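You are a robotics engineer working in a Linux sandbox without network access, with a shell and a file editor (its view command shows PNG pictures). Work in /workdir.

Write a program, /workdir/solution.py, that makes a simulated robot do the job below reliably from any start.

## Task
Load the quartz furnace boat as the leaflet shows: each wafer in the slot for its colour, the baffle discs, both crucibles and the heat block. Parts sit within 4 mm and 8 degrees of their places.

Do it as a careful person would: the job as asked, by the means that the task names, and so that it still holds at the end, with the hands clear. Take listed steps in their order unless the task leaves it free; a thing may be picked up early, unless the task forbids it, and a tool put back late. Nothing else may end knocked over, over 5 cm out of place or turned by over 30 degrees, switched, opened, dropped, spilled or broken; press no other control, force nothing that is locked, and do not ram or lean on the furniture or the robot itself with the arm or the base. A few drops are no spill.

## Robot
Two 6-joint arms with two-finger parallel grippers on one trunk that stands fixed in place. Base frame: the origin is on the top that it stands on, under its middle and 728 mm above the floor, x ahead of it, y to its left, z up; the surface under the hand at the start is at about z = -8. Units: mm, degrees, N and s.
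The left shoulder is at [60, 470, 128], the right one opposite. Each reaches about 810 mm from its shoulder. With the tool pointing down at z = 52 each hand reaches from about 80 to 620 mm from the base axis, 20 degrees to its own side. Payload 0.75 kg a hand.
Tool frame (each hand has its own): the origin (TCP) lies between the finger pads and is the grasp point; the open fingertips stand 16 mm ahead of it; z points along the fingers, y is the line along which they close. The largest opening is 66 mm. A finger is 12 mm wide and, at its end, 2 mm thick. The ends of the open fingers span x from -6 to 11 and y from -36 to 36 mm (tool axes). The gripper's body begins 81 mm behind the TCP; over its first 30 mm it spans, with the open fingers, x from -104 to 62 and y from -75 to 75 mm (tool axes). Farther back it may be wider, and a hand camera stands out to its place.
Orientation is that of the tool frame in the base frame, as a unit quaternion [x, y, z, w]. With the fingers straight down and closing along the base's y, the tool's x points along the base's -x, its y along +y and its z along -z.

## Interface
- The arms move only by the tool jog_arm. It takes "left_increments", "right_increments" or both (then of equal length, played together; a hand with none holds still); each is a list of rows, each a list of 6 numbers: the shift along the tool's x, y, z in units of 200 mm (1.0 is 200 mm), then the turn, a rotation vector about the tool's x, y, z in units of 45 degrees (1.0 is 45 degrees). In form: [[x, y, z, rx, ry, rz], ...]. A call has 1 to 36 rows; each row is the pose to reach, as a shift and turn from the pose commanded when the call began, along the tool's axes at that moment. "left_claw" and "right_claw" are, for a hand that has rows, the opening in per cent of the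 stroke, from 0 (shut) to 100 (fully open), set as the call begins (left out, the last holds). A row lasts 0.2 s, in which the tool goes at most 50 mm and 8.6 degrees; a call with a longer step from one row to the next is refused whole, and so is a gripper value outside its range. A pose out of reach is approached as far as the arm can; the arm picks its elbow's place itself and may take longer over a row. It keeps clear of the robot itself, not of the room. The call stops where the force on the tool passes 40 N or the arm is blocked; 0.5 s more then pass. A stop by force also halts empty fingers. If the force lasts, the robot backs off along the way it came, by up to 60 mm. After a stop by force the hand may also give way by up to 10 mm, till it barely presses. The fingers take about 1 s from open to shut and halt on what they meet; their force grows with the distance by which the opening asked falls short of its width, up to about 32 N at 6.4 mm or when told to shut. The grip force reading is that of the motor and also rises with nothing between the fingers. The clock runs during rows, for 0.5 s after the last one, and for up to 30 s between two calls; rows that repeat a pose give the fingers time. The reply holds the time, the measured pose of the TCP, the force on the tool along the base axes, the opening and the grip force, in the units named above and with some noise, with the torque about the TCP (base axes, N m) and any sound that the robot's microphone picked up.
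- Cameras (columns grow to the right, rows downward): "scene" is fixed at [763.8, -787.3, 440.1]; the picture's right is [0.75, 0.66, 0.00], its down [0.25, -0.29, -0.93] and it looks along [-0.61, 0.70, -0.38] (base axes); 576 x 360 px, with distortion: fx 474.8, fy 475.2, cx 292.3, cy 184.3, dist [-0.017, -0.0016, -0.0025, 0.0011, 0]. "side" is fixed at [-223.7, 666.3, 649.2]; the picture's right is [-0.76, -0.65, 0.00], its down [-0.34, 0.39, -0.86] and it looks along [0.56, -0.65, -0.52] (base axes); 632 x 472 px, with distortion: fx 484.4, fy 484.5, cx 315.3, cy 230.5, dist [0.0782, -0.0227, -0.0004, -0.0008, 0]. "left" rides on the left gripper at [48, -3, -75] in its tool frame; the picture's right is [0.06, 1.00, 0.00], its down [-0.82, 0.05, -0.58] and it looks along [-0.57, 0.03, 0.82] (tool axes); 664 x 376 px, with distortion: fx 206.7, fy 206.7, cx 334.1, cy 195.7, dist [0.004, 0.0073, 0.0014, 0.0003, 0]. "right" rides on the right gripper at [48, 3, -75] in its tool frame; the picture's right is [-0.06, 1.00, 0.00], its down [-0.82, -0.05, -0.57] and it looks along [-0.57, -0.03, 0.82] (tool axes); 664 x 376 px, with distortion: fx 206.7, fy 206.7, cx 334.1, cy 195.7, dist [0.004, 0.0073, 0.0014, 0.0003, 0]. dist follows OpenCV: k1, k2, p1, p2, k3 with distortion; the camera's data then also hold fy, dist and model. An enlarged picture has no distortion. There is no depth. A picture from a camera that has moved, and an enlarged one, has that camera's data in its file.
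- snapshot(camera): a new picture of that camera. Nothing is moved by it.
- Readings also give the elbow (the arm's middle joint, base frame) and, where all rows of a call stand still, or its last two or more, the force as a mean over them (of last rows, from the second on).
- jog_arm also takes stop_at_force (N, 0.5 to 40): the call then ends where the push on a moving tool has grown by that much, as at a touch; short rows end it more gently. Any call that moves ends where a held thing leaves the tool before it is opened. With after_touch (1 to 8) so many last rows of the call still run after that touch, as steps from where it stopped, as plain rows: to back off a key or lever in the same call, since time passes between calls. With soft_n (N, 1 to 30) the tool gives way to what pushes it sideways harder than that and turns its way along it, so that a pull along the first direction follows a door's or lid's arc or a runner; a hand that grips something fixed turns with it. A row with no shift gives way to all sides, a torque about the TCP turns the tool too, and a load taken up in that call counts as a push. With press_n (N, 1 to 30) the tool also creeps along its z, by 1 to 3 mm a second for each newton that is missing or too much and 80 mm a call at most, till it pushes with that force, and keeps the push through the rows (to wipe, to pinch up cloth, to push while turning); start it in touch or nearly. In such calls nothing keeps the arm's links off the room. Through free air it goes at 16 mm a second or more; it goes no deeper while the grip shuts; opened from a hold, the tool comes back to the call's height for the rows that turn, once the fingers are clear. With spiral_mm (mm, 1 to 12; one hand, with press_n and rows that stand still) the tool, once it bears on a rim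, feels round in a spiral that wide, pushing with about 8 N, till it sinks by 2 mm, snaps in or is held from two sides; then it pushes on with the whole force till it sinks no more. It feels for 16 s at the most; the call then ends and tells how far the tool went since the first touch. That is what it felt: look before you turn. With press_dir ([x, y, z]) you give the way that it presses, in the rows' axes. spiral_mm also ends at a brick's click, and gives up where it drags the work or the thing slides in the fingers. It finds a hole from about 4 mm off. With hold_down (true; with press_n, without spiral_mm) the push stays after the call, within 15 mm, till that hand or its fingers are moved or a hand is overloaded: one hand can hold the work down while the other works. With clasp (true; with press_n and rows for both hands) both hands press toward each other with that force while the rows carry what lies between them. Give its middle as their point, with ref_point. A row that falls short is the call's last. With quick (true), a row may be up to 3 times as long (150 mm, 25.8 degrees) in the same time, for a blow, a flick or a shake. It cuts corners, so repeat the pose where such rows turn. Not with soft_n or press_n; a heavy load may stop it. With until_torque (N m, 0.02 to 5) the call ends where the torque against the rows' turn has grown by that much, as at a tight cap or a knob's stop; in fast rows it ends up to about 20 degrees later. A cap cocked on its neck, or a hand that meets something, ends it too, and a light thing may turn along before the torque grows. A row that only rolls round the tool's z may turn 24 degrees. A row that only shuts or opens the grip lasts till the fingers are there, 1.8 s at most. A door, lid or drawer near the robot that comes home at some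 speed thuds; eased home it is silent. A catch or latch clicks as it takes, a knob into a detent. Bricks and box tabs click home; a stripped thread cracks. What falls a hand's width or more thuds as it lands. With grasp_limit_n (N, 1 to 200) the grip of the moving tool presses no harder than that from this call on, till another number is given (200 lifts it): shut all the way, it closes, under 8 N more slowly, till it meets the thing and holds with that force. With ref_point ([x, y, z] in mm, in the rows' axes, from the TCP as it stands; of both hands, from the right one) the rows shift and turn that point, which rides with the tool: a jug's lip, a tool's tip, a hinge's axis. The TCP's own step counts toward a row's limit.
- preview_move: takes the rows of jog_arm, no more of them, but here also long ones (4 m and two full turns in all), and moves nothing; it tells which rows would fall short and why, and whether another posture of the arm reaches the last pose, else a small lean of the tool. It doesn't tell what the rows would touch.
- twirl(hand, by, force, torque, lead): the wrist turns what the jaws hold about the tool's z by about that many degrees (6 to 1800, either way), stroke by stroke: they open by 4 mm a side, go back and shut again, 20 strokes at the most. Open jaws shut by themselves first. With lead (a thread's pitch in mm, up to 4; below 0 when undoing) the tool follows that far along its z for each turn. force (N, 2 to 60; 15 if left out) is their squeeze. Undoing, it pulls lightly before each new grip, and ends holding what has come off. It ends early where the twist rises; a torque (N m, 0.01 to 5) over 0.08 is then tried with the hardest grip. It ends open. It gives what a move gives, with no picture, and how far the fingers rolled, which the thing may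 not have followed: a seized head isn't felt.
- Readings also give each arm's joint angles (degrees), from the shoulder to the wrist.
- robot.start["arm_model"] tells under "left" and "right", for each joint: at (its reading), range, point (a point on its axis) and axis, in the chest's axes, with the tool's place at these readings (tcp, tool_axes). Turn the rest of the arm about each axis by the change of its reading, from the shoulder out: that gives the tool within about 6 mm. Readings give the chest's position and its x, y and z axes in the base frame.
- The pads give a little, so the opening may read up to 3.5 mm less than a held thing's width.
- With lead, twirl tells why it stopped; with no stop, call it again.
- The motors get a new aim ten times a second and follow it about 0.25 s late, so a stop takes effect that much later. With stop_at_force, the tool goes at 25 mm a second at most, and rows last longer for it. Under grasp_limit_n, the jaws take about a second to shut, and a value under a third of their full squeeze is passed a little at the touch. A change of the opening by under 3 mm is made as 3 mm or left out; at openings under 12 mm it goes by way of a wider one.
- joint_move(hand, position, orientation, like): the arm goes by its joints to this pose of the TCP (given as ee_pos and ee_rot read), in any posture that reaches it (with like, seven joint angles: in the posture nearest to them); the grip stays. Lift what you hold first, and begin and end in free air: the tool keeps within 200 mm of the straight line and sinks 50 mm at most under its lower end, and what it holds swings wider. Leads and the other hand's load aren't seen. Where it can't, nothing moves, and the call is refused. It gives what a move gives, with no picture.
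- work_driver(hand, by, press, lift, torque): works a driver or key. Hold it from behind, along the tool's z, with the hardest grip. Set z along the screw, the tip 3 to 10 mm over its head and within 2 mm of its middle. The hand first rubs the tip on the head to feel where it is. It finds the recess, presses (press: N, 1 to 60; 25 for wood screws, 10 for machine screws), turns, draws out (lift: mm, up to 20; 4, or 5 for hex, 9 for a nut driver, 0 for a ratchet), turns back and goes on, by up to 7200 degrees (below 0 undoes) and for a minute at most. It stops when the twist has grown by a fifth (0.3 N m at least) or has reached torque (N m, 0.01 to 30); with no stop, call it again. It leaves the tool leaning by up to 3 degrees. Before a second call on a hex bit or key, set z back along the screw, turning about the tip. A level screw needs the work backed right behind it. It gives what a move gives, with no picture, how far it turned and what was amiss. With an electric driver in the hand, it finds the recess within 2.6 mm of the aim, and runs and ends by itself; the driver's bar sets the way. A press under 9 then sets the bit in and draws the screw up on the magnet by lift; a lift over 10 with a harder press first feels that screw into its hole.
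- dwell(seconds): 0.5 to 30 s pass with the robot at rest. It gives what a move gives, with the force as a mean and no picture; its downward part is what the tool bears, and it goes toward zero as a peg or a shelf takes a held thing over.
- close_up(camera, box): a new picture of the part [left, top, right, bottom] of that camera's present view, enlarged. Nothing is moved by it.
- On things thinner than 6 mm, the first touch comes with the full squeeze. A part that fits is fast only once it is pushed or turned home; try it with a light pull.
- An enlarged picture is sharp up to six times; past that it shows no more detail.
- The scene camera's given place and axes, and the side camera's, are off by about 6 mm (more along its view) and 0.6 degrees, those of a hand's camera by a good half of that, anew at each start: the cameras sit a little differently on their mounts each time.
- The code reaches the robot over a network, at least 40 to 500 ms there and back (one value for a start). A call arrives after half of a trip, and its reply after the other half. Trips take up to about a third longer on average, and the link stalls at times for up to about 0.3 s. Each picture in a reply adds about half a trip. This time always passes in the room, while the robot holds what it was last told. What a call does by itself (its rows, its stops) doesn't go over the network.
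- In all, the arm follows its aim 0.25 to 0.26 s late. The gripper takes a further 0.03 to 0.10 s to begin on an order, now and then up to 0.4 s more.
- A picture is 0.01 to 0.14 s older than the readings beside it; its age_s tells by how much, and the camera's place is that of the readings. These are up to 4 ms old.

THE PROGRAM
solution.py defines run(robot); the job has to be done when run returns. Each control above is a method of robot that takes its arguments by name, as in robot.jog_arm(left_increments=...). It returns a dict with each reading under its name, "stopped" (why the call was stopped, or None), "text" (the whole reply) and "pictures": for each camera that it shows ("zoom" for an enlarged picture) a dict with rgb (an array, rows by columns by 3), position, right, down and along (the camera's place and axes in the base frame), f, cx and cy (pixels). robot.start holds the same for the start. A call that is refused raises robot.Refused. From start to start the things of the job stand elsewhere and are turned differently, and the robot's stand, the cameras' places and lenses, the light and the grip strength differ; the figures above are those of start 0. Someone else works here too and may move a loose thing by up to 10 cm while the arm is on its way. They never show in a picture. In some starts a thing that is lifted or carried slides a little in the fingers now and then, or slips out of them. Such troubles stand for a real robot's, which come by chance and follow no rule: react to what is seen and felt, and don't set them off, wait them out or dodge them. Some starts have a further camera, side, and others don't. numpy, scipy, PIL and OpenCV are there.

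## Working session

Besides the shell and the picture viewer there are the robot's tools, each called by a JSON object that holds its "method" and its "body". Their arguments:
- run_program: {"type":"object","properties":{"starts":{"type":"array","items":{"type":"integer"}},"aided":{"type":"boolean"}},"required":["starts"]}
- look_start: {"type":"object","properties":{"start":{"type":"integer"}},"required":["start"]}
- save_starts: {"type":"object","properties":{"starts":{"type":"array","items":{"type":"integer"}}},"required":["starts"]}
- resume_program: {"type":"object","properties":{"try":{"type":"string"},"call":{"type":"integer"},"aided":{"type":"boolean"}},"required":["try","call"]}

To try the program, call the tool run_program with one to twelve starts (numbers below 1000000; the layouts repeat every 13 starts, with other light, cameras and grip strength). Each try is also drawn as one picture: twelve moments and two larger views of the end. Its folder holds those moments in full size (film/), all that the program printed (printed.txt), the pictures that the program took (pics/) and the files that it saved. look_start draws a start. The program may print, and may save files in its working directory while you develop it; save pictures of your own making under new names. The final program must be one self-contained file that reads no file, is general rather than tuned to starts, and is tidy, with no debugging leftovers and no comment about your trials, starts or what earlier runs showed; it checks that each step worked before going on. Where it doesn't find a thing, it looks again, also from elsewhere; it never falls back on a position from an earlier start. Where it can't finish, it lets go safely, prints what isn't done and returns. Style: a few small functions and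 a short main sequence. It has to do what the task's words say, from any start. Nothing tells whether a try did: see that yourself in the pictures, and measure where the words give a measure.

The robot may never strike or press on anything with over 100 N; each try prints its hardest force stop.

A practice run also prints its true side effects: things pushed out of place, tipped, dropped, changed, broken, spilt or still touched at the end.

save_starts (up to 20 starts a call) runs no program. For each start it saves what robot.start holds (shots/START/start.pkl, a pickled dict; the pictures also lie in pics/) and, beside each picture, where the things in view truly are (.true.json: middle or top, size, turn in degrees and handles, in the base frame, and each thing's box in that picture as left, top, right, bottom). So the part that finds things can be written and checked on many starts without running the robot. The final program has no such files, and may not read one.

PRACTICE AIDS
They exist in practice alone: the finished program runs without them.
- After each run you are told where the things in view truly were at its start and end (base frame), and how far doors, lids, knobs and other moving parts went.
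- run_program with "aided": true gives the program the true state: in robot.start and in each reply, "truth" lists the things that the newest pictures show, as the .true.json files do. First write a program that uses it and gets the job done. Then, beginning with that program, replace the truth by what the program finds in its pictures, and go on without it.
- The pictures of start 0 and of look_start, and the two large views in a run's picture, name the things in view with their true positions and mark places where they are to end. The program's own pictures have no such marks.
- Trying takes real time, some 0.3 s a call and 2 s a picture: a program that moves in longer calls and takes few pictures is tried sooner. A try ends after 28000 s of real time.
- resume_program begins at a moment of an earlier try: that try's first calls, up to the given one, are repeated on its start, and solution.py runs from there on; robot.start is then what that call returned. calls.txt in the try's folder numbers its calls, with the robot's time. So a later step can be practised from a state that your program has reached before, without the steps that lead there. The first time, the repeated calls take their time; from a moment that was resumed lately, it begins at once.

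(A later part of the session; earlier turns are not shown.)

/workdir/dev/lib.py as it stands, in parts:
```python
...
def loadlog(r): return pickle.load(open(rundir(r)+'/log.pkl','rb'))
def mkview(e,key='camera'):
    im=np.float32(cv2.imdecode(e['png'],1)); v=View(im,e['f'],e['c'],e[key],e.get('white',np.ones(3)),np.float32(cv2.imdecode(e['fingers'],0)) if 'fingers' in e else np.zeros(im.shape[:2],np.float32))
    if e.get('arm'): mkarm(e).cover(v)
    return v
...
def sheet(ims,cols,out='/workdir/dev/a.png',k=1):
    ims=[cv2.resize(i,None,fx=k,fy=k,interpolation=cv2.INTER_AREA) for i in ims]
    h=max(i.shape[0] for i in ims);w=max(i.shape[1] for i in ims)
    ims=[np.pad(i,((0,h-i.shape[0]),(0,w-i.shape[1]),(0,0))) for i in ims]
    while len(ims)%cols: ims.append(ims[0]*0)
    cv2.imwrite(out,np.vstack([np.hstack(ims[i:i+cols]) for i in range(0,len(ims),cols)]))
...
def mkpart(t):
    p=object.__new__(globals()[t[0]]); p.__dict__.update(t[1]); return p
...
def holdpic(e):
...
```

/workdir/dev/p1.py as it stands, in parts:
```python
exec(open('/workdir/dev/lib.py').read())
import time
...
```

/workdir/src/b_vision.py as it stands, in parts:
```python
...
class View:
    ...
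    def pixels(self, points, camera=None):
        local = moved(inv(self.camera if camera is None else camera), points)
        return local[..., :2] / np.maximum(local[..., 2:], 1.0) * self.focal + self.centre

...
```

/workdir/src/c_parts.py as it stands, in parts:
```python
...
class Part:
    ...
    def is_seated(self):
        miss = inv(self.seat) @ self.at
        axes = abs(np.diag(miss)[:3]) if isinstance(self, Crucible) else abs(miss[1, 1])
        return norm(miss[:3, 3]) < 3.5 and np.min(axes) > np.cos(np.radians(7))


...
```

```bash
cd /workdir && cat src/d_arm.py; cat dev/hooks.py dev/lib.py dev/looseonly.py dev/build.sh
```

```text
# ---------------------------------------------------------------- where things truly are

class Estimate:
    """A Kalman filter over the boat's place (x, y, z, yaw) and the errors in each arm's readings.

    An arm's errors are a nudge of the hand (6), an offset of each joint (6) and the sag of shoulder and elbow.
    """
    ERRORS = {"left": slice(4, 18), "right": slice(18, 32)}
    PLAY = np.array([0.12, 0.12, 0.12, 0.25, 0.25, 0.4])

    def __init__(self):
        arm = [2.5, 2.5, 2.5, 0.6, 0.6, 0.6] + [2.0, 1.2, 1.5, 3.0, 2.5, 2.5] + [0.5, 0.5]
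        self.state = np.zeros(32)
        self.covariance = np.diag(np.square([30.0, 30.0, 10.0, 5.0] + arm + arm))

    def boat(self, state=None):
        """The boat's frame in the base frame."""
        state = self.state if state is None else state
        return pose(state[:3], turn("z", state[3]))

    def hand(self, side, q, state=None):
        """The hand's true pose when its joints read q."""
        errors = (self.state if state is None else state)[self.ERRORS[side]]
        upper, fore = np.sin(np.radians([q[1] + 11, q[1] + q[2]]))
        sag = np.r_[0, errors[12] * (upper + fore) / 2, errors[13] * fore, 0, 0, 0]
        return inv(self.boat(state)) @ tool_from_joints(side, q + errors[6:12] + sag) @ FINGERTIP @ nudge(errors[:6])

    def joints(self, side, hand):
        """The joint readings at which the hand has this pose."""
        tool = self.boat() @ hand
        for _ in range(2):
            q = joints_from_tool(side, tool @ inv(FINGERTIP))
            tool = tool_from_joints(side, q) @ FINGERTIP @ inv(self.hand(side, q)) @ hand
        return joints_from_tool(side, tool @ inv(FINGERTIP))

    def predict(self, side, q, mount):
        """The camera's pose, its slopes by the state, and its covariance."""
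        camera = self.hand(side, q) @ mount
        slopes = np.array([step_between(camera, self.hand(side, q + step[32:], self.state + step[:32]) @ mount)
                           for step in 0.01 * np.eye(38)]).T / 0.01
        slopes, play = slopes[:, :32], slopes[:, 32:] * self.PLAY
        noise = play @ play.T + np.diag([0.25] * 3 + [0.02] * 3)
        return camera, slopes, slopes @ self.covariance @ slopes.T + noise

    def update(self, prediction, seen, left):
        camera, slopes, spread = prediction
        gain = self.covariance @ slopes.T @ inv(spread)
        self.state = self.state + gain @ step_between(camera, seen)
        self.covariance = self.covariance - gain @ (spread - left) @ gain.T


# ---------------------------------------------------------------- an arm

WIDE, NEAR = [0, 0, 664, 376], [133, 0, 535, 228]
EASY_JOINTS = np.array([(-120, -18, 42, -140, 25, -165), (120, 62, 150, 140, 118, 165)])
MAST = np.array([(0, 0, 10, 60), (0, 0, 45, 55), (0, 0, 95, 35)] + [((110 - z) / 3, 0, z, 22) for z in range(130, 400, 20)])
CARRY_Z = 120.0


def hand_points(opening):
    """Points on the fingers, the gripper's rail, its camera, its camera's housing and the wrist."""
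    fingers = [(x, side * (opening / 2 + 1.5 + 0.45 * min(up, 60)), -up) for up in range(0, 90, 6)
               for x in (-5 - 0.365 * up, 0, 5 + 0.2 * up) for side in (-1, 1)]
    blocks = [(-25, 25, 75, -126, -96), (30, 62, 18, -110, -84), (-120, -30, 28, -160, -96), (-35, 35, 35, -215, -126)]
    return np.vstack([fingers] + [np.mgrid[x0:x1:4j, -y:y:5j, z0:z1:3j].reshape(3, -1).T for x0, x1, y, z0, z1 in blocks])


def at_carry_height(hand):
    return raised(hand, max(CARRY_Z - hand[2, 3], 0))


class Arm:
    def __init__(self, robot, side, estimate, parts):
        self.robot, self.side, self.estimate, self.parts = robot, side, estimate, parts
        self.take_reading(robot.start)
        self.commanded = self.q
        self.given_mount = inv(tool_from_joints(side, self.q)) @ camera_pose(robot.start["pictures"][side])
        self.mount = inv(FINGERTIP) @ self.given_mount
        self.correction = np.eye(4)
        self.white = np.ones(3)
        self.knows_boat, self.parked, self.held = False, False, None

    def take_reading(self, reply):
        rotation = Rotation.from_quat(reply[self.side + "_ee_rot"]).as_matrix()
        self.q = joints_from_tool(self.side, pose(reply[self.side + "_ee_pos"], rotation))
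        self.opening, self.posture = reply[self.side + "_opening"], reply[self.side + "_joint angles"]

    @property
    def hand(self):
        return self.estimate.hand(self.side, self.q) @ self.correction

    def strain(self, hand, opening, part):
        """How ill a pose suits the arm, in which it handles the part: about 100 where it cannot be taken."""
        q = self.estimate.joints(self.side, hand)
        beyond = np.maximum(EASY_JOINTS[0] - q, q - EASY_JOINTS[1]).clip(0)
        points = moved(hand, hand_points(opening))
        gaps = [fixed_distance(points),
                (norm(moved(self.estimate.boat(), points)[:, None] - MAST[:, :3], axis=2) - MAST[:, 3]).min(1),
                points[:, 2], *(other.distance(points) for other in self.parts_but(part))]
        from_tips = norm(points - hand[:3, 3], axis=1)
        crowding = (1 - np.min(gaps, 0) / (6 + 0.12 * from_tips)).clip(0).max()
        toward_leaflets = (points[:, 0] - 0.58 * points[:, 2] - 140).clip(0).max()
        stooping = (70 - points[from_tips > 95, 2]).clip(0).max()
        return beyond @ (2 + 0.3 * beyond) + 100 * crowding ** 2 + 0.4 * toward_leaflets + 0.5 * stooping

    def parts_but(self, one):
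        return [part for part in self.parts if part.at is not None and part is not one]

    def from_base(self, hand):
        return inv(self.estimate.boat()) @ hand

    def swing(self, hand):
        """Move by the joints, which also tells exactly which pose is commanded."""
        q = self.estimate.joints(self.side, hand)
        tool = tool_from_joints(self.side, q)
        self.finish(q, self.robot.joint_move(hand=self.side, position=tool[:3, 3].tolist(), like=self.posture,
                                             orientation=Rotation.from_matrix(tool[:3, :3]).as_quat().tolist()))

    def finish(self, command, reply):
        self.take_reading(reply)
        self.commanded = self.q if reply["stopped"] else command
        if reply["stopped"]:
            raise Trouble(f"the {self.side} arm {reply['stopped']}")

    def jog(self, commands, opening=None):
        """Play joint commands, one row each."""
        start = tool_from_joints(self.side, self.commanded)
        rows = [step_between(start, tool_from_joints(self.side, q)) / np.repeat([200, 45], 3) for q in commands]
        order = {self.side + "_increments": np.array(rows).tolist()}
        if opening is not None:
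            order[self.side + "_claw"] = float(np.clip(100 * opening / STROKE, 0, 100))
        self.finish(commands[-1], self.robot.jog_arm(**order))

    def follow(self, path):
        """Lead the hand through the poses, commanding each joint ahead by what its friction holds it back."""
        commands, last, lag = [], self.q, self.q - self.commanded
        for hand in path:
            q = self.estimate.joints(self.side, hand @ inv(self.correction))
            low = np.array([-0.12, 0.15 + 0.01 * q[1], -0.1, -0.15, -0.2, -0.2])
            high = low + [0.24, 1.6, 0.9, 0.3, 0.4, 0.4]
            slack = np.maximum(np.maximum(low - lag, lag - high) - 0.05 * abs(q - last), 0)
            lag = np.clip(lag - 8 * (q - last), low - slack, high + slack)
            commands.append(q - lag)
            last = q
        commands.append(commands[-1])
        for first in range(0, len(commands), 36):
            self.jog(commands[first:first + 36])

    def angles(self, hand):
        """A pose's yaw, pitch and roll, the yaw counted within half a turn of the arm's own heading."""
        angles = Rotation.from_matrix(hand[:3, :3] @ DOWN).as_euler("ZYX", degrees=True)
        x, y, _ = hand[:3, 3] - moved(inv(self.estimate.boat()), SHOULDER[self.side])
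        heading = np.degrees(np.arctan2(y, x))
        return np.r_[heading + (angles[0] - heading + 180) % 360 - 180, angles[1:]]

    def go(self, *goals, pace=25.0):
        """Move in straight, eased lines through the goals, at no more than pace mm a row."""
        path = []
        for a, b in itertools.pairwise((self.hand, *goals)):
            start, change = self.angles(a), self.angles(b) - self.angles(a)
            count = int(1.5 * max(norm(b[:3, 3] - a[:3, 3]) / pace, norm(change) / 5)) + 1
            for share in np.arange(1, count + 1) / count:
                share = share * share * (3 - 2 * share)
                path.append(pose(a[:3, 3] + share * (b - a)[:3, 3], turn("ZYX", start + share * change) @ DOWN))
        self.follow(path)

    def travel(self, goal):
        """Go to the goal: up, across and down, unless it lies straight ahead or behind."""
        if norm(np.delete(step_between(self.hand, goal), 2)) < 20:
            self.go(goal)
        else:
            self.go(at_carry_height(self.hand), at_carry_height(goal), goal)

    def is_at(self, goal, within):
        miss = step_between(self.hand, goal)
        return norm(miss / [2, 1, 3, 1.5, 3, 1.5]) < within

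    def settle(self, goal, within=0.6):
        for _ in range(4):
            if self.is_at(goal, within):
                return
            self.go(goal, pace=6)

    def grip(self, opening):
        self.jog([self.commanded], opening)

    def view(self, box=NEAR):
        picture = self.robot.close_up(camera=self.side, box=box)["pictures"]["zoom"]
        self.q = joints_from_tool(self.side, camera_pose(picture) @ inv(self.given_mount))
        if self.held:
            self.held.at = self.hand @ self.held.in_hand
        view = View(np.float32(picture["rgb"]), picture["f"], np.array([picture["cx"], picture["cy"]]),
                    self.hand @ self.mount, self.white, np.zeros(picture["rgb"].shape[:2], np.float32))
        self.cover(view)
        return view

    def cover(self, view):
        for side in (-1, 1):
            outline = finger_outline(self.opening, side)
            outline = np.vstack([outline, outline[[0, -1]] * 2 - outline[[1, -2]]])
            cv2.fillConvexPoly(view.fingers, cv2.convexHull(np.int32(view.pixels(outline, self.mount))), 1)

    def calibrate(self):
        """Find how the camera sits on the hand from the outline of the fingers, open and nearly shut."""
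        spread = np.diag([4.5 ** 2] * 3 + [0.35 ** 2] * 3)
        for opening in (STROKE, 14.0):
            self.grip(opening)
            view = self.view([190, 90, 478, 253])
            view.camera = self.mount
            spread, fit = match_edges(view, lambda v: (e := finger_edges(self.opening))[v.inside(v.pixels(e[:, :3]))], spread)
            if fit < 0.6:
                return False
            self.mount, spread = view.camera, spread + np.diag([0.01] * 3 + [0.0] * 3)
        return True

    def unhidden(self, view, points, owner=None):
        """Which points show in the view, past the fingers, the fixed solids and the parts."""
        pixels = view.pixels(points)
        shown = view.inside(pixels) & (sample(cv2.dilate(view.fingers, np.ones((7, 7))), pixels) == 0)
        shown[shown] = in_sight(points[shown], view.eye, self.parts_but(owner))
        return shown

    def edges_in(self, view):
        edges = EDGES[((view.eye - EDGES[:, :3]) * EDGES[:, 7:]).sum(1) <= 0]
        return edges[self.unhidden(view, edges[:, :3])]

    def correct(self, view, prediction=None, spread=None):
        """Correct the view and the hand's pose by the boat and racks in it; tell whether they were seen."""
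        prediction = prediction or self.estimate.predict(self.side, self.q, self.mount)
        trial = replace(view)
        left, fit = match_edges(trial, self.edges_in, prediction[2] if spread is None else spread)
        if fit < 0.6:
            return False
        view.camera = trial.camera
        self.estimate.update(prediction, view.camera, left)
        self.correction = inv(self.estimate.hand(self.side, self.q)) @ view.camera @ inv(self.mount)
        return True

    def look(self, box=NEAR):
        view = self.view(box)
        self.correct(view)
        return view

    def locate(self, boxes=(NEAR, WIDE)):
        """A view from a hand whose pose has been checked in it."""
        for box in boxes:
            view = self.view(box)
            if self.correct(view):
                return view
        raise Trouble(f"the {self.side} camera does not show the boat or a rack where expected")

    def aim(self, goal_from, within):
        """Bring the hand, as its camera sees it, to the pose goal_from(view); give that pose."""
        for _ in range(5):
            goal = goal_from(self.locate())
            if self.is_at(goal, within):
                break
            self.settle(goal, 0.85 * within)
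        return goal

    def find_boat(self, first):
        """Locate the hand by the row of colour marks, wherever it lies in the picture; tell whether it was seen."""
        view = self.view(WIDE)
        marks = find_marks(view)
        if marks is None:
            return False
        pixels = view.pixels(np.c_[marks, MARKS[:, 2]])
        if first:
            marks = moved(self.estimate.boat(), np.c_[marks, MARKS[:, 2]])
            x, y, _ = marks[-1] - marks[0]
            yaw = np.degrees(np.arctan2(-x, y))
            self.estimate.state[[0, 1, 3]] = *(marks.mean(0) - turn("z", yaw) @ MARKS.mean(0))[:2], yaw
        prediction = view.camera, _, spread = self.estimate.predict(self.side, self.q, self.mount)
        spread = adjust_camera(view, np.repeat(MARKS, 2, 0), np.repeat(pixels, 2, 0),
                               np.tile(np.eye(2), (len(MARKS), 1)), view.camera, spread, 50)
        self.knows_boat = self.correct(view, prediction, spread)
        if self.knows_boat:
            self.white = view.colour([(x, y, 12) for x in (2, 4, 6) for y in SLOT_Y])
        return self.knows_boat


def camera_pose(picture):
    axes = np.c_[picture["right"], picture["down"], picture["along"]]
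    return pose(picture["position"], Rotation.from_matrix(axes).as_matrix())



# ---- dev hooks
import pickle, copy, time, traceback
np.set_printoptions(precision=2, suppress=True, linewidth=200)
LOG = []; TRUTH = [None]; OUT = open('dev.txt', 'w'); NOW = [0, 0]
def say(*a): print('[%d %.0fs]' % tuple(NOW), *a, file=OUT, flush=True)
class Spy:
    def __init__(s, r): s.r = r; s.start = r.start; s.Refused = r.Refused; s.truth = r.start.get('truth')
    def __getattr__(s, n):
        def call(**k):
            rep = getattr(s.r, n)(**k); NOW[0] += 1; NOW[1] = rep.get('time_s', NOW[1]); s.last = rep
            s.truth = TRUTH[0] = rep.get('truth', s.truth)
            odd = [l for l in rep['text'].split('\n') if n != 'close_up' and not l.startswith(('time_s', 'left', 'right', 'chest'))]
            if odd: say('REPLY', odd)
            return rep
        return call
_match = match_edges
def match_edges(view, edges_in, spread):
    guess = view.camera; t = time.process_time()
    left, fit = _match(view, edges_in, spread)
    arm = getattr(edges_in, '__self__', None)
    d = step_between(guess, view.camera)
    LOG.append(dict(kind='match', call=NOW[0], png=cv2.imencode('.png', np.uint8(view.rgb))[1], f=view.focal, c=view.centre, white=view.white, guess=guess, spread=spread, camera=view.camera, left=left, fit=fit, edges=np.float32(edges_in(view)),
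                    arm=arm and dict(side=arm.side, q=arm.q, mount=arm.mount, opening=arm.opening, white=getattr(arm, 'white', None), held=arm.held and arm.held.name, parts=[(type(p).__name__, dict(vars(p))) for p in arm.parts])))
    dh = step_between(guess @ inv(arm.mount), view.camera @ inv(arm.mount)) if arm else d
    say('match#%d' % (len(LOG) - 1), 'fit %.2f n %d' % (fit, len(LOG[-1]['edges'])), 'innov', dh, 'maha %.1f' % np.sqrt(d @ inv(spread) @ d), 'hand', (view.camera @ inv(arm.mount))[:3, 3] if arm else '', 'cpu %.1f' % (time.process_time() - t))
    return left, fit
def keep(tag, view, arm, **k):
    LOG.append(dict(kind=tag, call=NOW[0], png=cv2.imencode('.png', np.uint8(view.rgb))[1], f=view.focal, c=view.centre, white=view.white, camera=view.camera, fit=0, edges=np.zeros((0, 10)), boat=arm.estimate.boat(),
        arm=dict(side=arm.side, q=arm.q, mount=arm.mount, opening=arm.opening, white=getattr(arm, 'white', None), held=arm.held and arm.held.name, parts=[(type(p).__name__, dict(vars(p))) for p in arm.parts]), **k))
def peek(robot, est, point, size=110, cams=('scene', 'side')):
    for cam in cams:
        p = robot.start['pictures'].get(cam)
        if p is None: continue
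        l = moved(inv(camera_pose(p)) @ est.boat(), point); u = l[:2] / l[2] * p['f'] + [p['cx'], p['cy']]; r = size / 2 / l[2] * p['f']
        try: robot.close_up(camera=cam, box=[int(u[0] - r), int(u[1] - r), int(u[0] + r), int(u[1] + r)])
        except robot.Refused: pass
_plan = plan
def plan(arms, part):
    r = _plan(arms, part); a = arms[r[0]]; say('plan', part.name, r[0], a.angles(r[1]).round(), a.angles(r[2]).round()); return r
def snap(kind, view, part, **k):
    LOG.append(dict(kind=kind, call=NOW[0], png=cv2.imencode('.png', np.uint8(view.rgb))[1], fingers=cv2.imencode('.png', np.uint8(view.fingers))[1], f=view.focal, c=view.centre, white=view.white, camera=view.camera, fit=0, edges=np.zeros((0, 10)), part=(type(part).__name__, copy.deepcopy(vars(part))), truth=TRUTH[0], **k))
_check_hold = check_hold
def check_hold(*a):
    view, part = a[-2:]; snap('hold', view, part); b = part.in_hand.copy(); n = len(LOG) - 1
    try: return _check_hold(*a)
    finally: say('hold#%d' % n, step_between(b, part.in_hand))
_fit_near = fit_near
def fit_near(view, part, guess, freedom):
    if freedom is IN_SEAT: snap('seated', view, part)
    return _fit_near(view, part, guess, freedom)
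_run = run
def run(robot):
    try: _run(Spy(robot))
    except Exception: say(traceback.format_exc()); print(traceback.format_exc()[-200:])
    finally: pickle.dump(LOG, open('log.pkl', 'wb'))
import glob,pickle,sys
exec(''.join(open(f).read() for f in sorted(glob.glob('/workdir/src/*.py'))))
np.set_printoptions(precision=2,suppress=True,linewidth=200)
def rundir(r): return sorted(glob.glob(f'/workdir/runs/*{r}'))[-1]
def loadlog(r): return pickle.load(open(rundir(r)+'/log.pkl','rb'))
def mkview(e,key='camera'):
    im=np.float32(cv2.imdecode(e['png'],1)); v=View(im,e['f'],e['c'],e[key],e.get('white',np.ones(3)),np.float32(cv2.imdecode(e['fingers'],0)) if 'fingers' in e else np.zeros(im.shape[:2],np.float32))
    if e.get('arm'): mkarm(e).cover(v)
    return v
def overlay(v,edges,label=''):
    im=np.uint8(v.rgb[:,:,::-1]).copy()
    if len(edges):
      off=edge_offsets(v,edges,3)
      for u,o in zip(v.pixels(edges[:,:3]),off): cv2.circle(im,tuple(int(x*16) for x in u),16,(0,255,0) if abs(o)<1 else (0,0,255),-1,cv2.LINE_AA,4)
    cv2.putText(im,label,(3,370),0,.55,(0,255,255),1); return im
def sheet(ims,cols,out='/workdir/dev/a.png',k=1):
    ims=[cv2.resize(i,None,fx=k,fy=k,interpolation=cv2.INTER_AREA) for i in ims]
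    h=max(i.shape[0] for i in ims);w=max(i.shape[1] for i in ims)
    ims=[np.pad(i,((0,h-i.shape[0]),(0,w-i.shape[1]),(0,0))) for i in ims]
    while len(ims)%cols: ims.append(ims[0]*0)
    cv2.imwrite(out,np.vstack([np.hstack(ims[i:i+cols]) for i in range(0,len(ims),cols)]))
def mkarm(e):
    a=Arm.__new__(Arm); a.__dict__.update(e['arm']); a.parts=[]
    for n,d in e['arm']['parts']:
        p=object.__new__(globals()[n]); p.__dict__.update(d); a.parts.append(p)
    return a
def mkpart(t):
    p=object.__new__(globals()[t[0]]); p.__dict__.update(t[1]); return p
def drawpart(im,v,p,at,col):
    u=v.pixels(moved(at,p.patch(moved(inv(at),v.eye)))); cv2.polylines(im,[cv2.convexHull(np.int32(u*16))],True,col,1,cv2.LINE_AA,4)
def holdpic(e):
    v=mkview(e); p=mkpart(e['part']); im=np.uint8(v.rgb[:,:,::-1]).copy()
    if not isinstance(p,Disc):
        drawpart(im,v,p,p.at,(255,0,0))
        for o in blobs(v,p): cv2.polylines(im,[np.int32(o)],True,(0,0,255),1)
        at=fit_near(v,p,p.at,IN_FINGERS)
        if at is not None: drawpart(im,v,p,at,(0,255,0))
    return im


def read_colours(arm, racks): return []
#!/bin/bash
cd /workdir; cat src/*.py "$@" > solution.py; python3 -m py_compile solution.py
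```

```bash
cd /workdir && ls runs | tail -20 && cat runs/013_start19/dev.txt | cut -c1-200 | tail -70; tail -8 runs/013_start24/dev.txt
```

```text
011_start0
011_start1
011_start10
011_start12
011_start2
011_start3
011_start4
011_start5
011_start7
011_start8
012_start0
012_start2
012_start4
012_start9
013_start0
013_start1
013_start15
013_start19
013_start24
013_start25
[5 8s] match#0 fit 1.00 n 158 innov [ 1.36 -2.52  2.66  0.06 -0.18  0.39] maha 1.5 hand  cpu 0.2
[7 10s] match#1 fit 0.95 n 163 innov [-0.1   0.02  0.02  0.01  0.03  0.  ] maha 0.6 hand  cpu 0.0
[8 10s] match#2 fit 0.91 n 991 innov [-1.38 -0.21  0.24 -0.05  0.38 -0.04] maha 0.6 hand [-41.76  -7.11 184.39] cpu 0.2
[10 14s] match#3 fit 0.92 n 754 innov [-8.44 -4.12 -1.59  1.1  -0.26  0.27] maha 2.0 hand [-94.93 -98.44 249.77] cpu 0.2
[12 18s] match#4 fit 0.93 n 912 innov [ 0.23  1.45  1.12 -0.05  0.11  0.03] maha 1.0 hand [  12.28 -126.76  251.3 ] cpu 0.2
[14 21s] match#5 fit 0.00 n 36 innov [ 0.  0.  0.  0. -0.  0.] maha 0.0 hand [  74.32 -129.93  249.44] cpu 0.0
[16 25s] match#6 fit 0.00 n 39 innov [-0.  0.  0.  0.  0. -0.] maha 0.0 hand [ 77.34  58.61 252.02] cpu 0.0
[18 28s] match#7 fit 0.92 n 1071 innov [ 1.38  0.03 -0.53 -0.19  0.03  0.15] maha 0.9 hand [ 14.98  45.05 247.15] cpu 0.2
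[20 31s] match#8 fit 0.84 n 568 innov [ 0.5  -0.18 -1.19 -0.07 -0.04 -0.02] maha 0.8 hand [-100.99  100.21  252.2 ] cpu 0.2
[20 31s] PART oxide crucible [-210.4    37.01    8.43]
[20 31s] plan oxide crucible right [65.  0.  0.] [90.  0.  0.]
[23 40s] match#9 fit 0.78 n 54 innov [-1.1   0.92 -0.03 -0.17  0.05 -0.12] maha 0.7 hand [-210.5    37.76   90.41] cpu 0.1
[25 42s] match#10 fit 0.00 n 3 innov [-0. -0.  0. -0. -0. -0.] maha 0.0 hand [-208.31   38.63   42.43] cpu 0.0
[29 48s] opening 25.2 miss [0.99 0.31 1.1  0.02 0.24 0.27]
[31 50s] hold#11 [ 1.57 -0.32 -2.75 -0.   -2.31  0.12]
[33 55s] match#12 fit 0.97 n 150 innov [ 1.3   1.34  0.54  0.27  0.04 -0.03] maha 1.0 hand [ -1.38 106.67 120.76] cpu 0.1
[33 55s] hold#13 [-1.01  1.26 -1.09 -0.13 -0.65  0.16]
[35 58s] match#14 fit 0.98 n 106 innov [-0.21  0.68 -0.11 -0.06 -0.02 -0.22] maha 0.6 hand [  1.15 108.39  41.58] cpu 0.1
[35 58s] hold#15 [ 1.23 -0.55  1.04  0.03  0.56  0.1 ]
[38 60s] match#16 fit 0.97 n 108 innov [ 0.42 -0.17 -0.19  0.02  0.01  0.05] maha 0.4 hand [  0.7  106.65  37.67] cpu 0.1
[38 60s] hold#17 [-0.98 -0.81  1.21  0.08  0.2  -0.04]
[41 63s] match#18 fit 0.96 n 101 innov [-0.06  0.16  0.13  0.   -0.02 -0.02] maha 0.2 hand [  0.04 108.28  36.55] cpu 0.1
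[41 63s] hold#19 [ 0.64  0.25 -0.61 -0.01 -0.39  0.12]
[43 65s] match#20 fit 0.97 n 104 innov [-0.26  0.09  0.05  0.   -0.03 -0.01] maha 0.2 hand [ -0.27 108.27  39.37] cpu 0.1
[43 65s] hold#21 [ 0.1  -0.04  0.24  0.01  0.2  -0.05]
[45 67s] match#22 fit 0.95 n 99 innov [-0.36 -0.04  0.05  0.01 -0.03 -0.03] maha 0.3 hand [  0.35 107.56  27.52] cpu 0.1
[45 67s] hold#23 [ 0.38 -0.14 -0.98 -0.04  0.05 -0.16]
[45 67s] down oxide crucible [-0.01 -0.68  1.65 -0.11 -0.14 -0.15] in_hand [-2.91 -0.34  2.82]
[48 70s] match#24 fit 0.99 n 126 innov [ 0.59 -0.3  -0.01 -0.    0.09  0.12] maha 0.5 hand [  0.86 107.26  48.39] cpu 0.1
[48 70s] shows True
[48 70s] SEATED oxide crucible [ 0.63 -0.19 -1.22  0.73  5.37  1.28] True
[48 70s] PART sulfur crucible [66.55 -6.95 10.02]
[48 70s] plan sulfur crucible right [151.  -5.   0.] [90. -5.  0.]
[51 79s] match#26 fit 0.87 n 217 innov [ 0.78 -1.66  0.92 -0.05  0.01  0.09] maha 1.4 hand [73.8  -9.04 90.72] cpu 0.2
[53 81s] match#27 fit 0.89 n 80 innov [-0.74  0.4   1.16 -0.08 -0.11  0.01] maha 1.0 hand [66.75 -7.25 41.49] cpu 0.1
[55 85s] opening 25.2 miss [ 0.7  -0.19 -0.7   0.01  0.22  0.08]
[57 87s] hold#28 [ 2.21 -0.34 -3.72  0.1  -3.87  0.17]
[59 93s] match#29 fit 0.98 n 131 innov [ 0.96  0.07 -1.96  0.07  0.04  0.11] maha 1.6 hand [  0.77 161.5  123.16] cpu 0.1
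[59 93s] hold#30 [-1.35  0.11  1.46 -0.04  1.48 -0.1 ]
[61 95s] match#31 fit 0.99 n 78 innov [-0.55  0.32 -0.21  0.07 -0.06 -0.2 ] maha 0.6 hand [ -1.09 164.24  32.65] cpu 0.1
[61 95s] hold#32 [ 1.44  0.23 -1.39 -0.07  0.11  0.15]
[66 101s] match#33 fit 0.98 n 84 innov [ 0.24 -0.15 -0.2   0.03  0.04  0.  ] maha 0.3 hand [  0.3  164.06  43.31] cpu 0.1
[66 101s] hold#34 [-0.71 -0.45 -0.19 -0.   -0.04 -0.08]
[70 105s] match#35 fit 0.99 n 83 innov [-0.01  0.01  0.01  0.01  0.01 -0.02] maha 0.1 hand [ -0.22 163.52  39.92] cpu 0.1
[70 105s] hold#36 [ 0.33  0.14 -0.35 -0.02 -0.07  0.07]
[72 107s] match#37 fit 0.96 n 79 innov [-0.13  0.41  0.14 -0.02  0.01 -0.04] maha 0.3 hand [ -0.01 163.66  30.84] cpu 0.1
[72 107s] hold#38 [ 0.13  0.37 -0.08 -0.06 -0.08 -0.04]
[72 107s] down sulfur crucible [ 0.17 -0.35  1.92 -0.04 -0.05 -0.27] in_hand [-2.36  0.06  6.17]
[75 111s] match#39 fit 0.98 n 107 innov [ 0.13 -0.53 -0.09  0.06  0.08  0.13] maha 0.6 hand [  0.23 161.83  53.91] cpu 0.1
[75 111s] shows True
[75 111s] SEATED sulfur crucible [ 0.15 -0.61 -1.17 -0.06  5.42 -0.15] True
[75 111s] PART heat block [-151.    -46.78   24.49]
[75 111s] plan heat block right [24.  0.  0.] [0. 0. 0.]
[78 119s] match#41 fit 0.99 n 138 innov [-0.15  0.87 -0.58 -0.12 -0.06 -0.09] maha 0.7 hand [-151.98  -46.17  108.75] cpu 0.1
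[80 121s] match#42 fit 0.00 n 10 innov [-0.  0.  0.  0.  0. -0.] maha 0.0 hand [-150.01  -47.11   58.74] cpu 0.0
[83 126s] opening 28.9 miss [-0.53  0.68 -0.46 -0.01  0.11  0.2 ]
[85 128s] hold#43 [ 1.35 -0.25 -1.71 -0.08 -2.94  0.14]
[87 133s] match#44 fit 0.97 n 470 innov [ 1.9  -1.08  1.65  0.25  0.05 -0.04] maha 2.2 hand [  -2.81 -175.61  118.75] cpu 0.3
[87 133s] hold#45 [-1.67 -1.08 -8.11 -0.24 -2.53 -0.2 ]
[89 135s] match#46 fit 0.98 n 307 innov [ 0.62  0.21  0.18 -0.06 -0.01 -0.07] maha 0.7 hand [   1.2  -175.01   73.78] cpu 0.2
[89 135s] hold#47 [ 0.91  1.05  2.24 -0.27 -1.16 -0.01]
[92 138s] match#48 fit 0.96 n 290 innov [-0.2   0.22 -0.03 -0.01 -0.04 -0.01] maha 0.2 hand [   0.9  -176.23   69.33] cpu 0.2
[92 138s] hold#49 [ 0.85  0.05  0.16  0.04 -0.23  0.17]
[94 140s] match#50 fit 0.99 n 219 innov [ 0.43  0.01 -0.04 -0.04  0.04 -0.  ] maha 0.4 hand [  -0.39 -175.34   52.64] cpu 0.1
[94 140s] hold#51 [-0.74 -0.01  0.64  0.3   0.86  0.12]
[94 140s] down heat block [-1.05  0.52  1.35  0.45  0.99  0.28] in_hand [-0.3  -0.26 11.24]
[97 144s] match#52 fit 0.96 n 351 innov [-0.26 -0.29 -0.09  0.07 -0.1  -0.  ] maha 0.4 hand [   3.75 -176.09   81.81] cpu 0.2
[97 144s] shows True
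[97 144s] SEATED heat block [ 0.47  1.97 -3.82  0.81 -0.98  0.29] False
  File "solution.py", line 830, in rated
    hands = {(flip, tilt): part.grasp(at, flip, tilt) for flip in (0, 180) for tilt in TILTS}
                           ~~~~~~~~~~^^^^^^^^^^^^^^^^
  File "solution.py", line 368, in grasp
    yaw = np.degrees(np.arctan2(-at[0, 1], at[1, 1]))
                                 ~~^^^^^^
TypeError: 'NoneType' object is not subscriptable
```

```bash
cd /workdir && cat > dev/h1.py <<'E'
exec(open('/workdir/dev/lib.py').read())
ims=[]
for r in sys.argv[1:]:
    L=loadlog(r)
    last=None
    for i,e in enumerate(L):
        if e['kind'] in('hold','seated') and e['part'][0]=='Crucible':
            print(r,i,e['kind'],e['part'][1]['name'],e['call'])
            im=holdpic(e); cv2.putText(im,f"{r[-7:]} {i} {e['kind']}",(3,370),0,.55,(0,255,255),1); ims.append(im)
print(e.get('truth') if 'truth' in e else [x for x in L if 'truth' in x][-1]['truth'][:3])
sheet(ims[:12],3,k=0.8)
E
python3 dev/h1.py 013_start19 | cut -c1-900
```

```text
013_start19 11 hold oxide crucible 31
013_start19 13 hold oxide crucible 33
013_start19 15 hold oxide crucible 35
013_start19 17 hold oxide crucible 38
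013_start19 19 hold oxide crucible 41
013_start19 21 hold oxide crucible 43
013_start19 23 hold oxide crucible 45
013_start19 25 seated oxide crucible 48
013_start19 28 hold sulfur crucible 57
013_start19 30 hold sulfur crucible 59
013_start19 32 hold sulfur crucible 61
013_start19 34 hold sulfur crucible 66
013_start19 36 hold sulfur crucible 70
013_start19 38 hold sulfur crucible 72
013_start19 40 seated sulfur crucible 75
[{'name': 'coated wafer', 'centre': [220.0, 174.0, 33.0], 'size': [1.0, 51.0, 51.0], 'yaw': 3.0, 'tilt': 0, 'foot_top_z': [8.0, 59.0]}, {'name': 'dummy wafer', 'centre': [250.0, 175.0, 33.0], 'size': [1.0, 51.0, 51.0], 'yaw': 3.0, 'tilt': 0, 'foot_top_z': [8.0, 59.0]}, {'name': 'baffle disc', 'centre': [280.0, 176.0, 33.0], 'size': [3.0, 51.0, 51.0], 'yaw': 3.0, 'tilt': 0, 'foot_top_z': [8.0, 59.0]}, {'name': 'coated wafer', 'centre': [310.0, 178.0, 33.0], 'size': [1.0, 51.0, 51.0], 'yaw': 3.0, 'tilt': 0, 'foot_top_z': [8.0, 59.0]}, {'name': 'coated wafer', 'centre': [340.0, 179.0, 33.0], 'size': [1.0, 51.0, 51.0], 'yaw': 3.0, 'tilt': 0, 'foot_top_z': [8.0, 59.0]}, {'name': 'coated wafer', 'centre': [249.0, -436.0, 33.0], 'size': [1.0, 51.0, 51.0], 'yaw': 3.0, 'tilt': 0, 'foot_top_z': [8.0, 59.0]}, {'name': 'coated wafer', 'centre': [279.0, -434.0, 33.0], 'size': [1.0, 51.0, 51.0], 'yaw'
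```

View /workdir/dev/a.png

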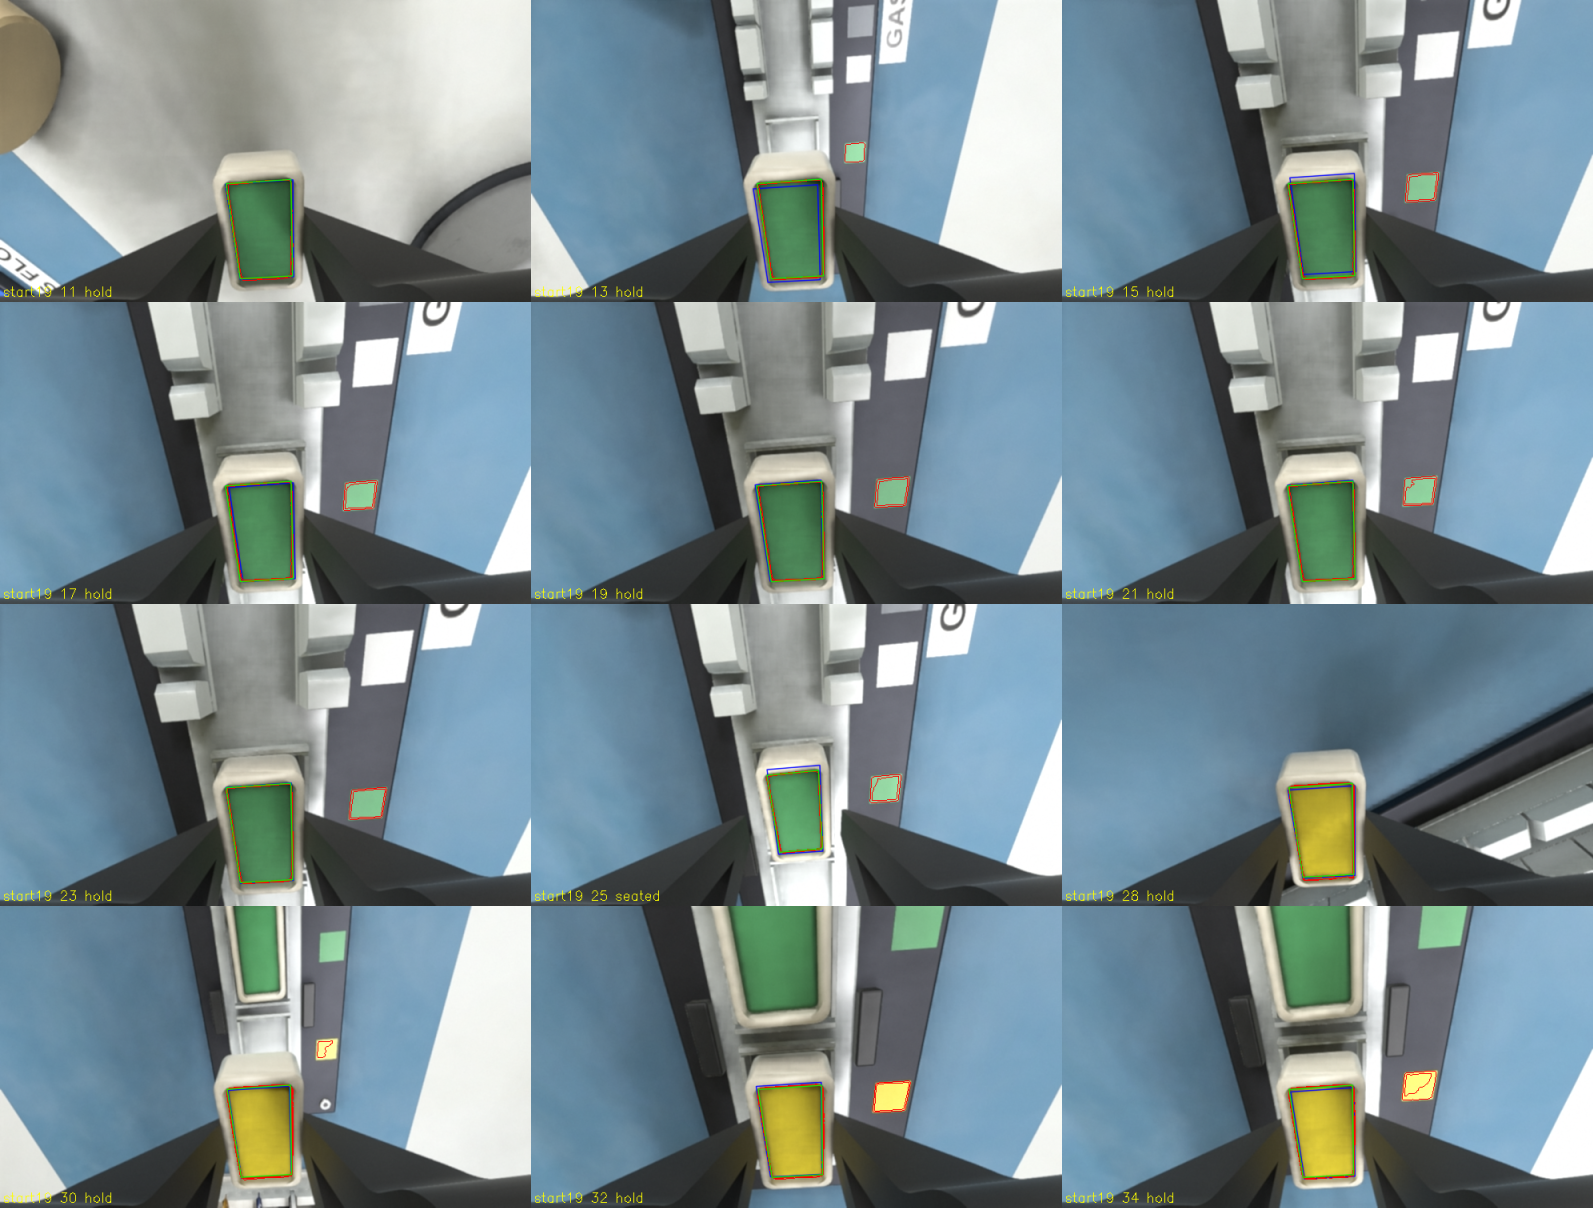

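```bash
cd /workdir && cat > dev/h2.py <<'E'
exec(open('/workdir/dev/lib.py').read())
ims=[]
for r in sys.argv[1:]:
    L=loadlog(r)
    for i,e in enumerate(L):
        if e['kind'] in('seated',) and e['part'][0]=='Crucible':
            v=mkview(e); p=mkpart(e['part']); u=v.pixels(p.at[:3,3]).astype(int)
            im=np.uint8(v.rgb[:,:,::-1])[max(u[1]-100,0):u[1]+120,u[0]-75:u[0]+75]
            im=cv2.resize(im,None,fx=2.6,fy=2.6,interpolation=cv2.INTER_CUBIC); cv2.putText(im,f"{r[-7:]} {i}",(3,20),0,.55,(0,255,255),1); ims.append(im)
sheet(ims[:8],4)
E
python3 dev/h2.py 013_start19 013_start0 013_start15 013_start25
```

```text
(no output)
```

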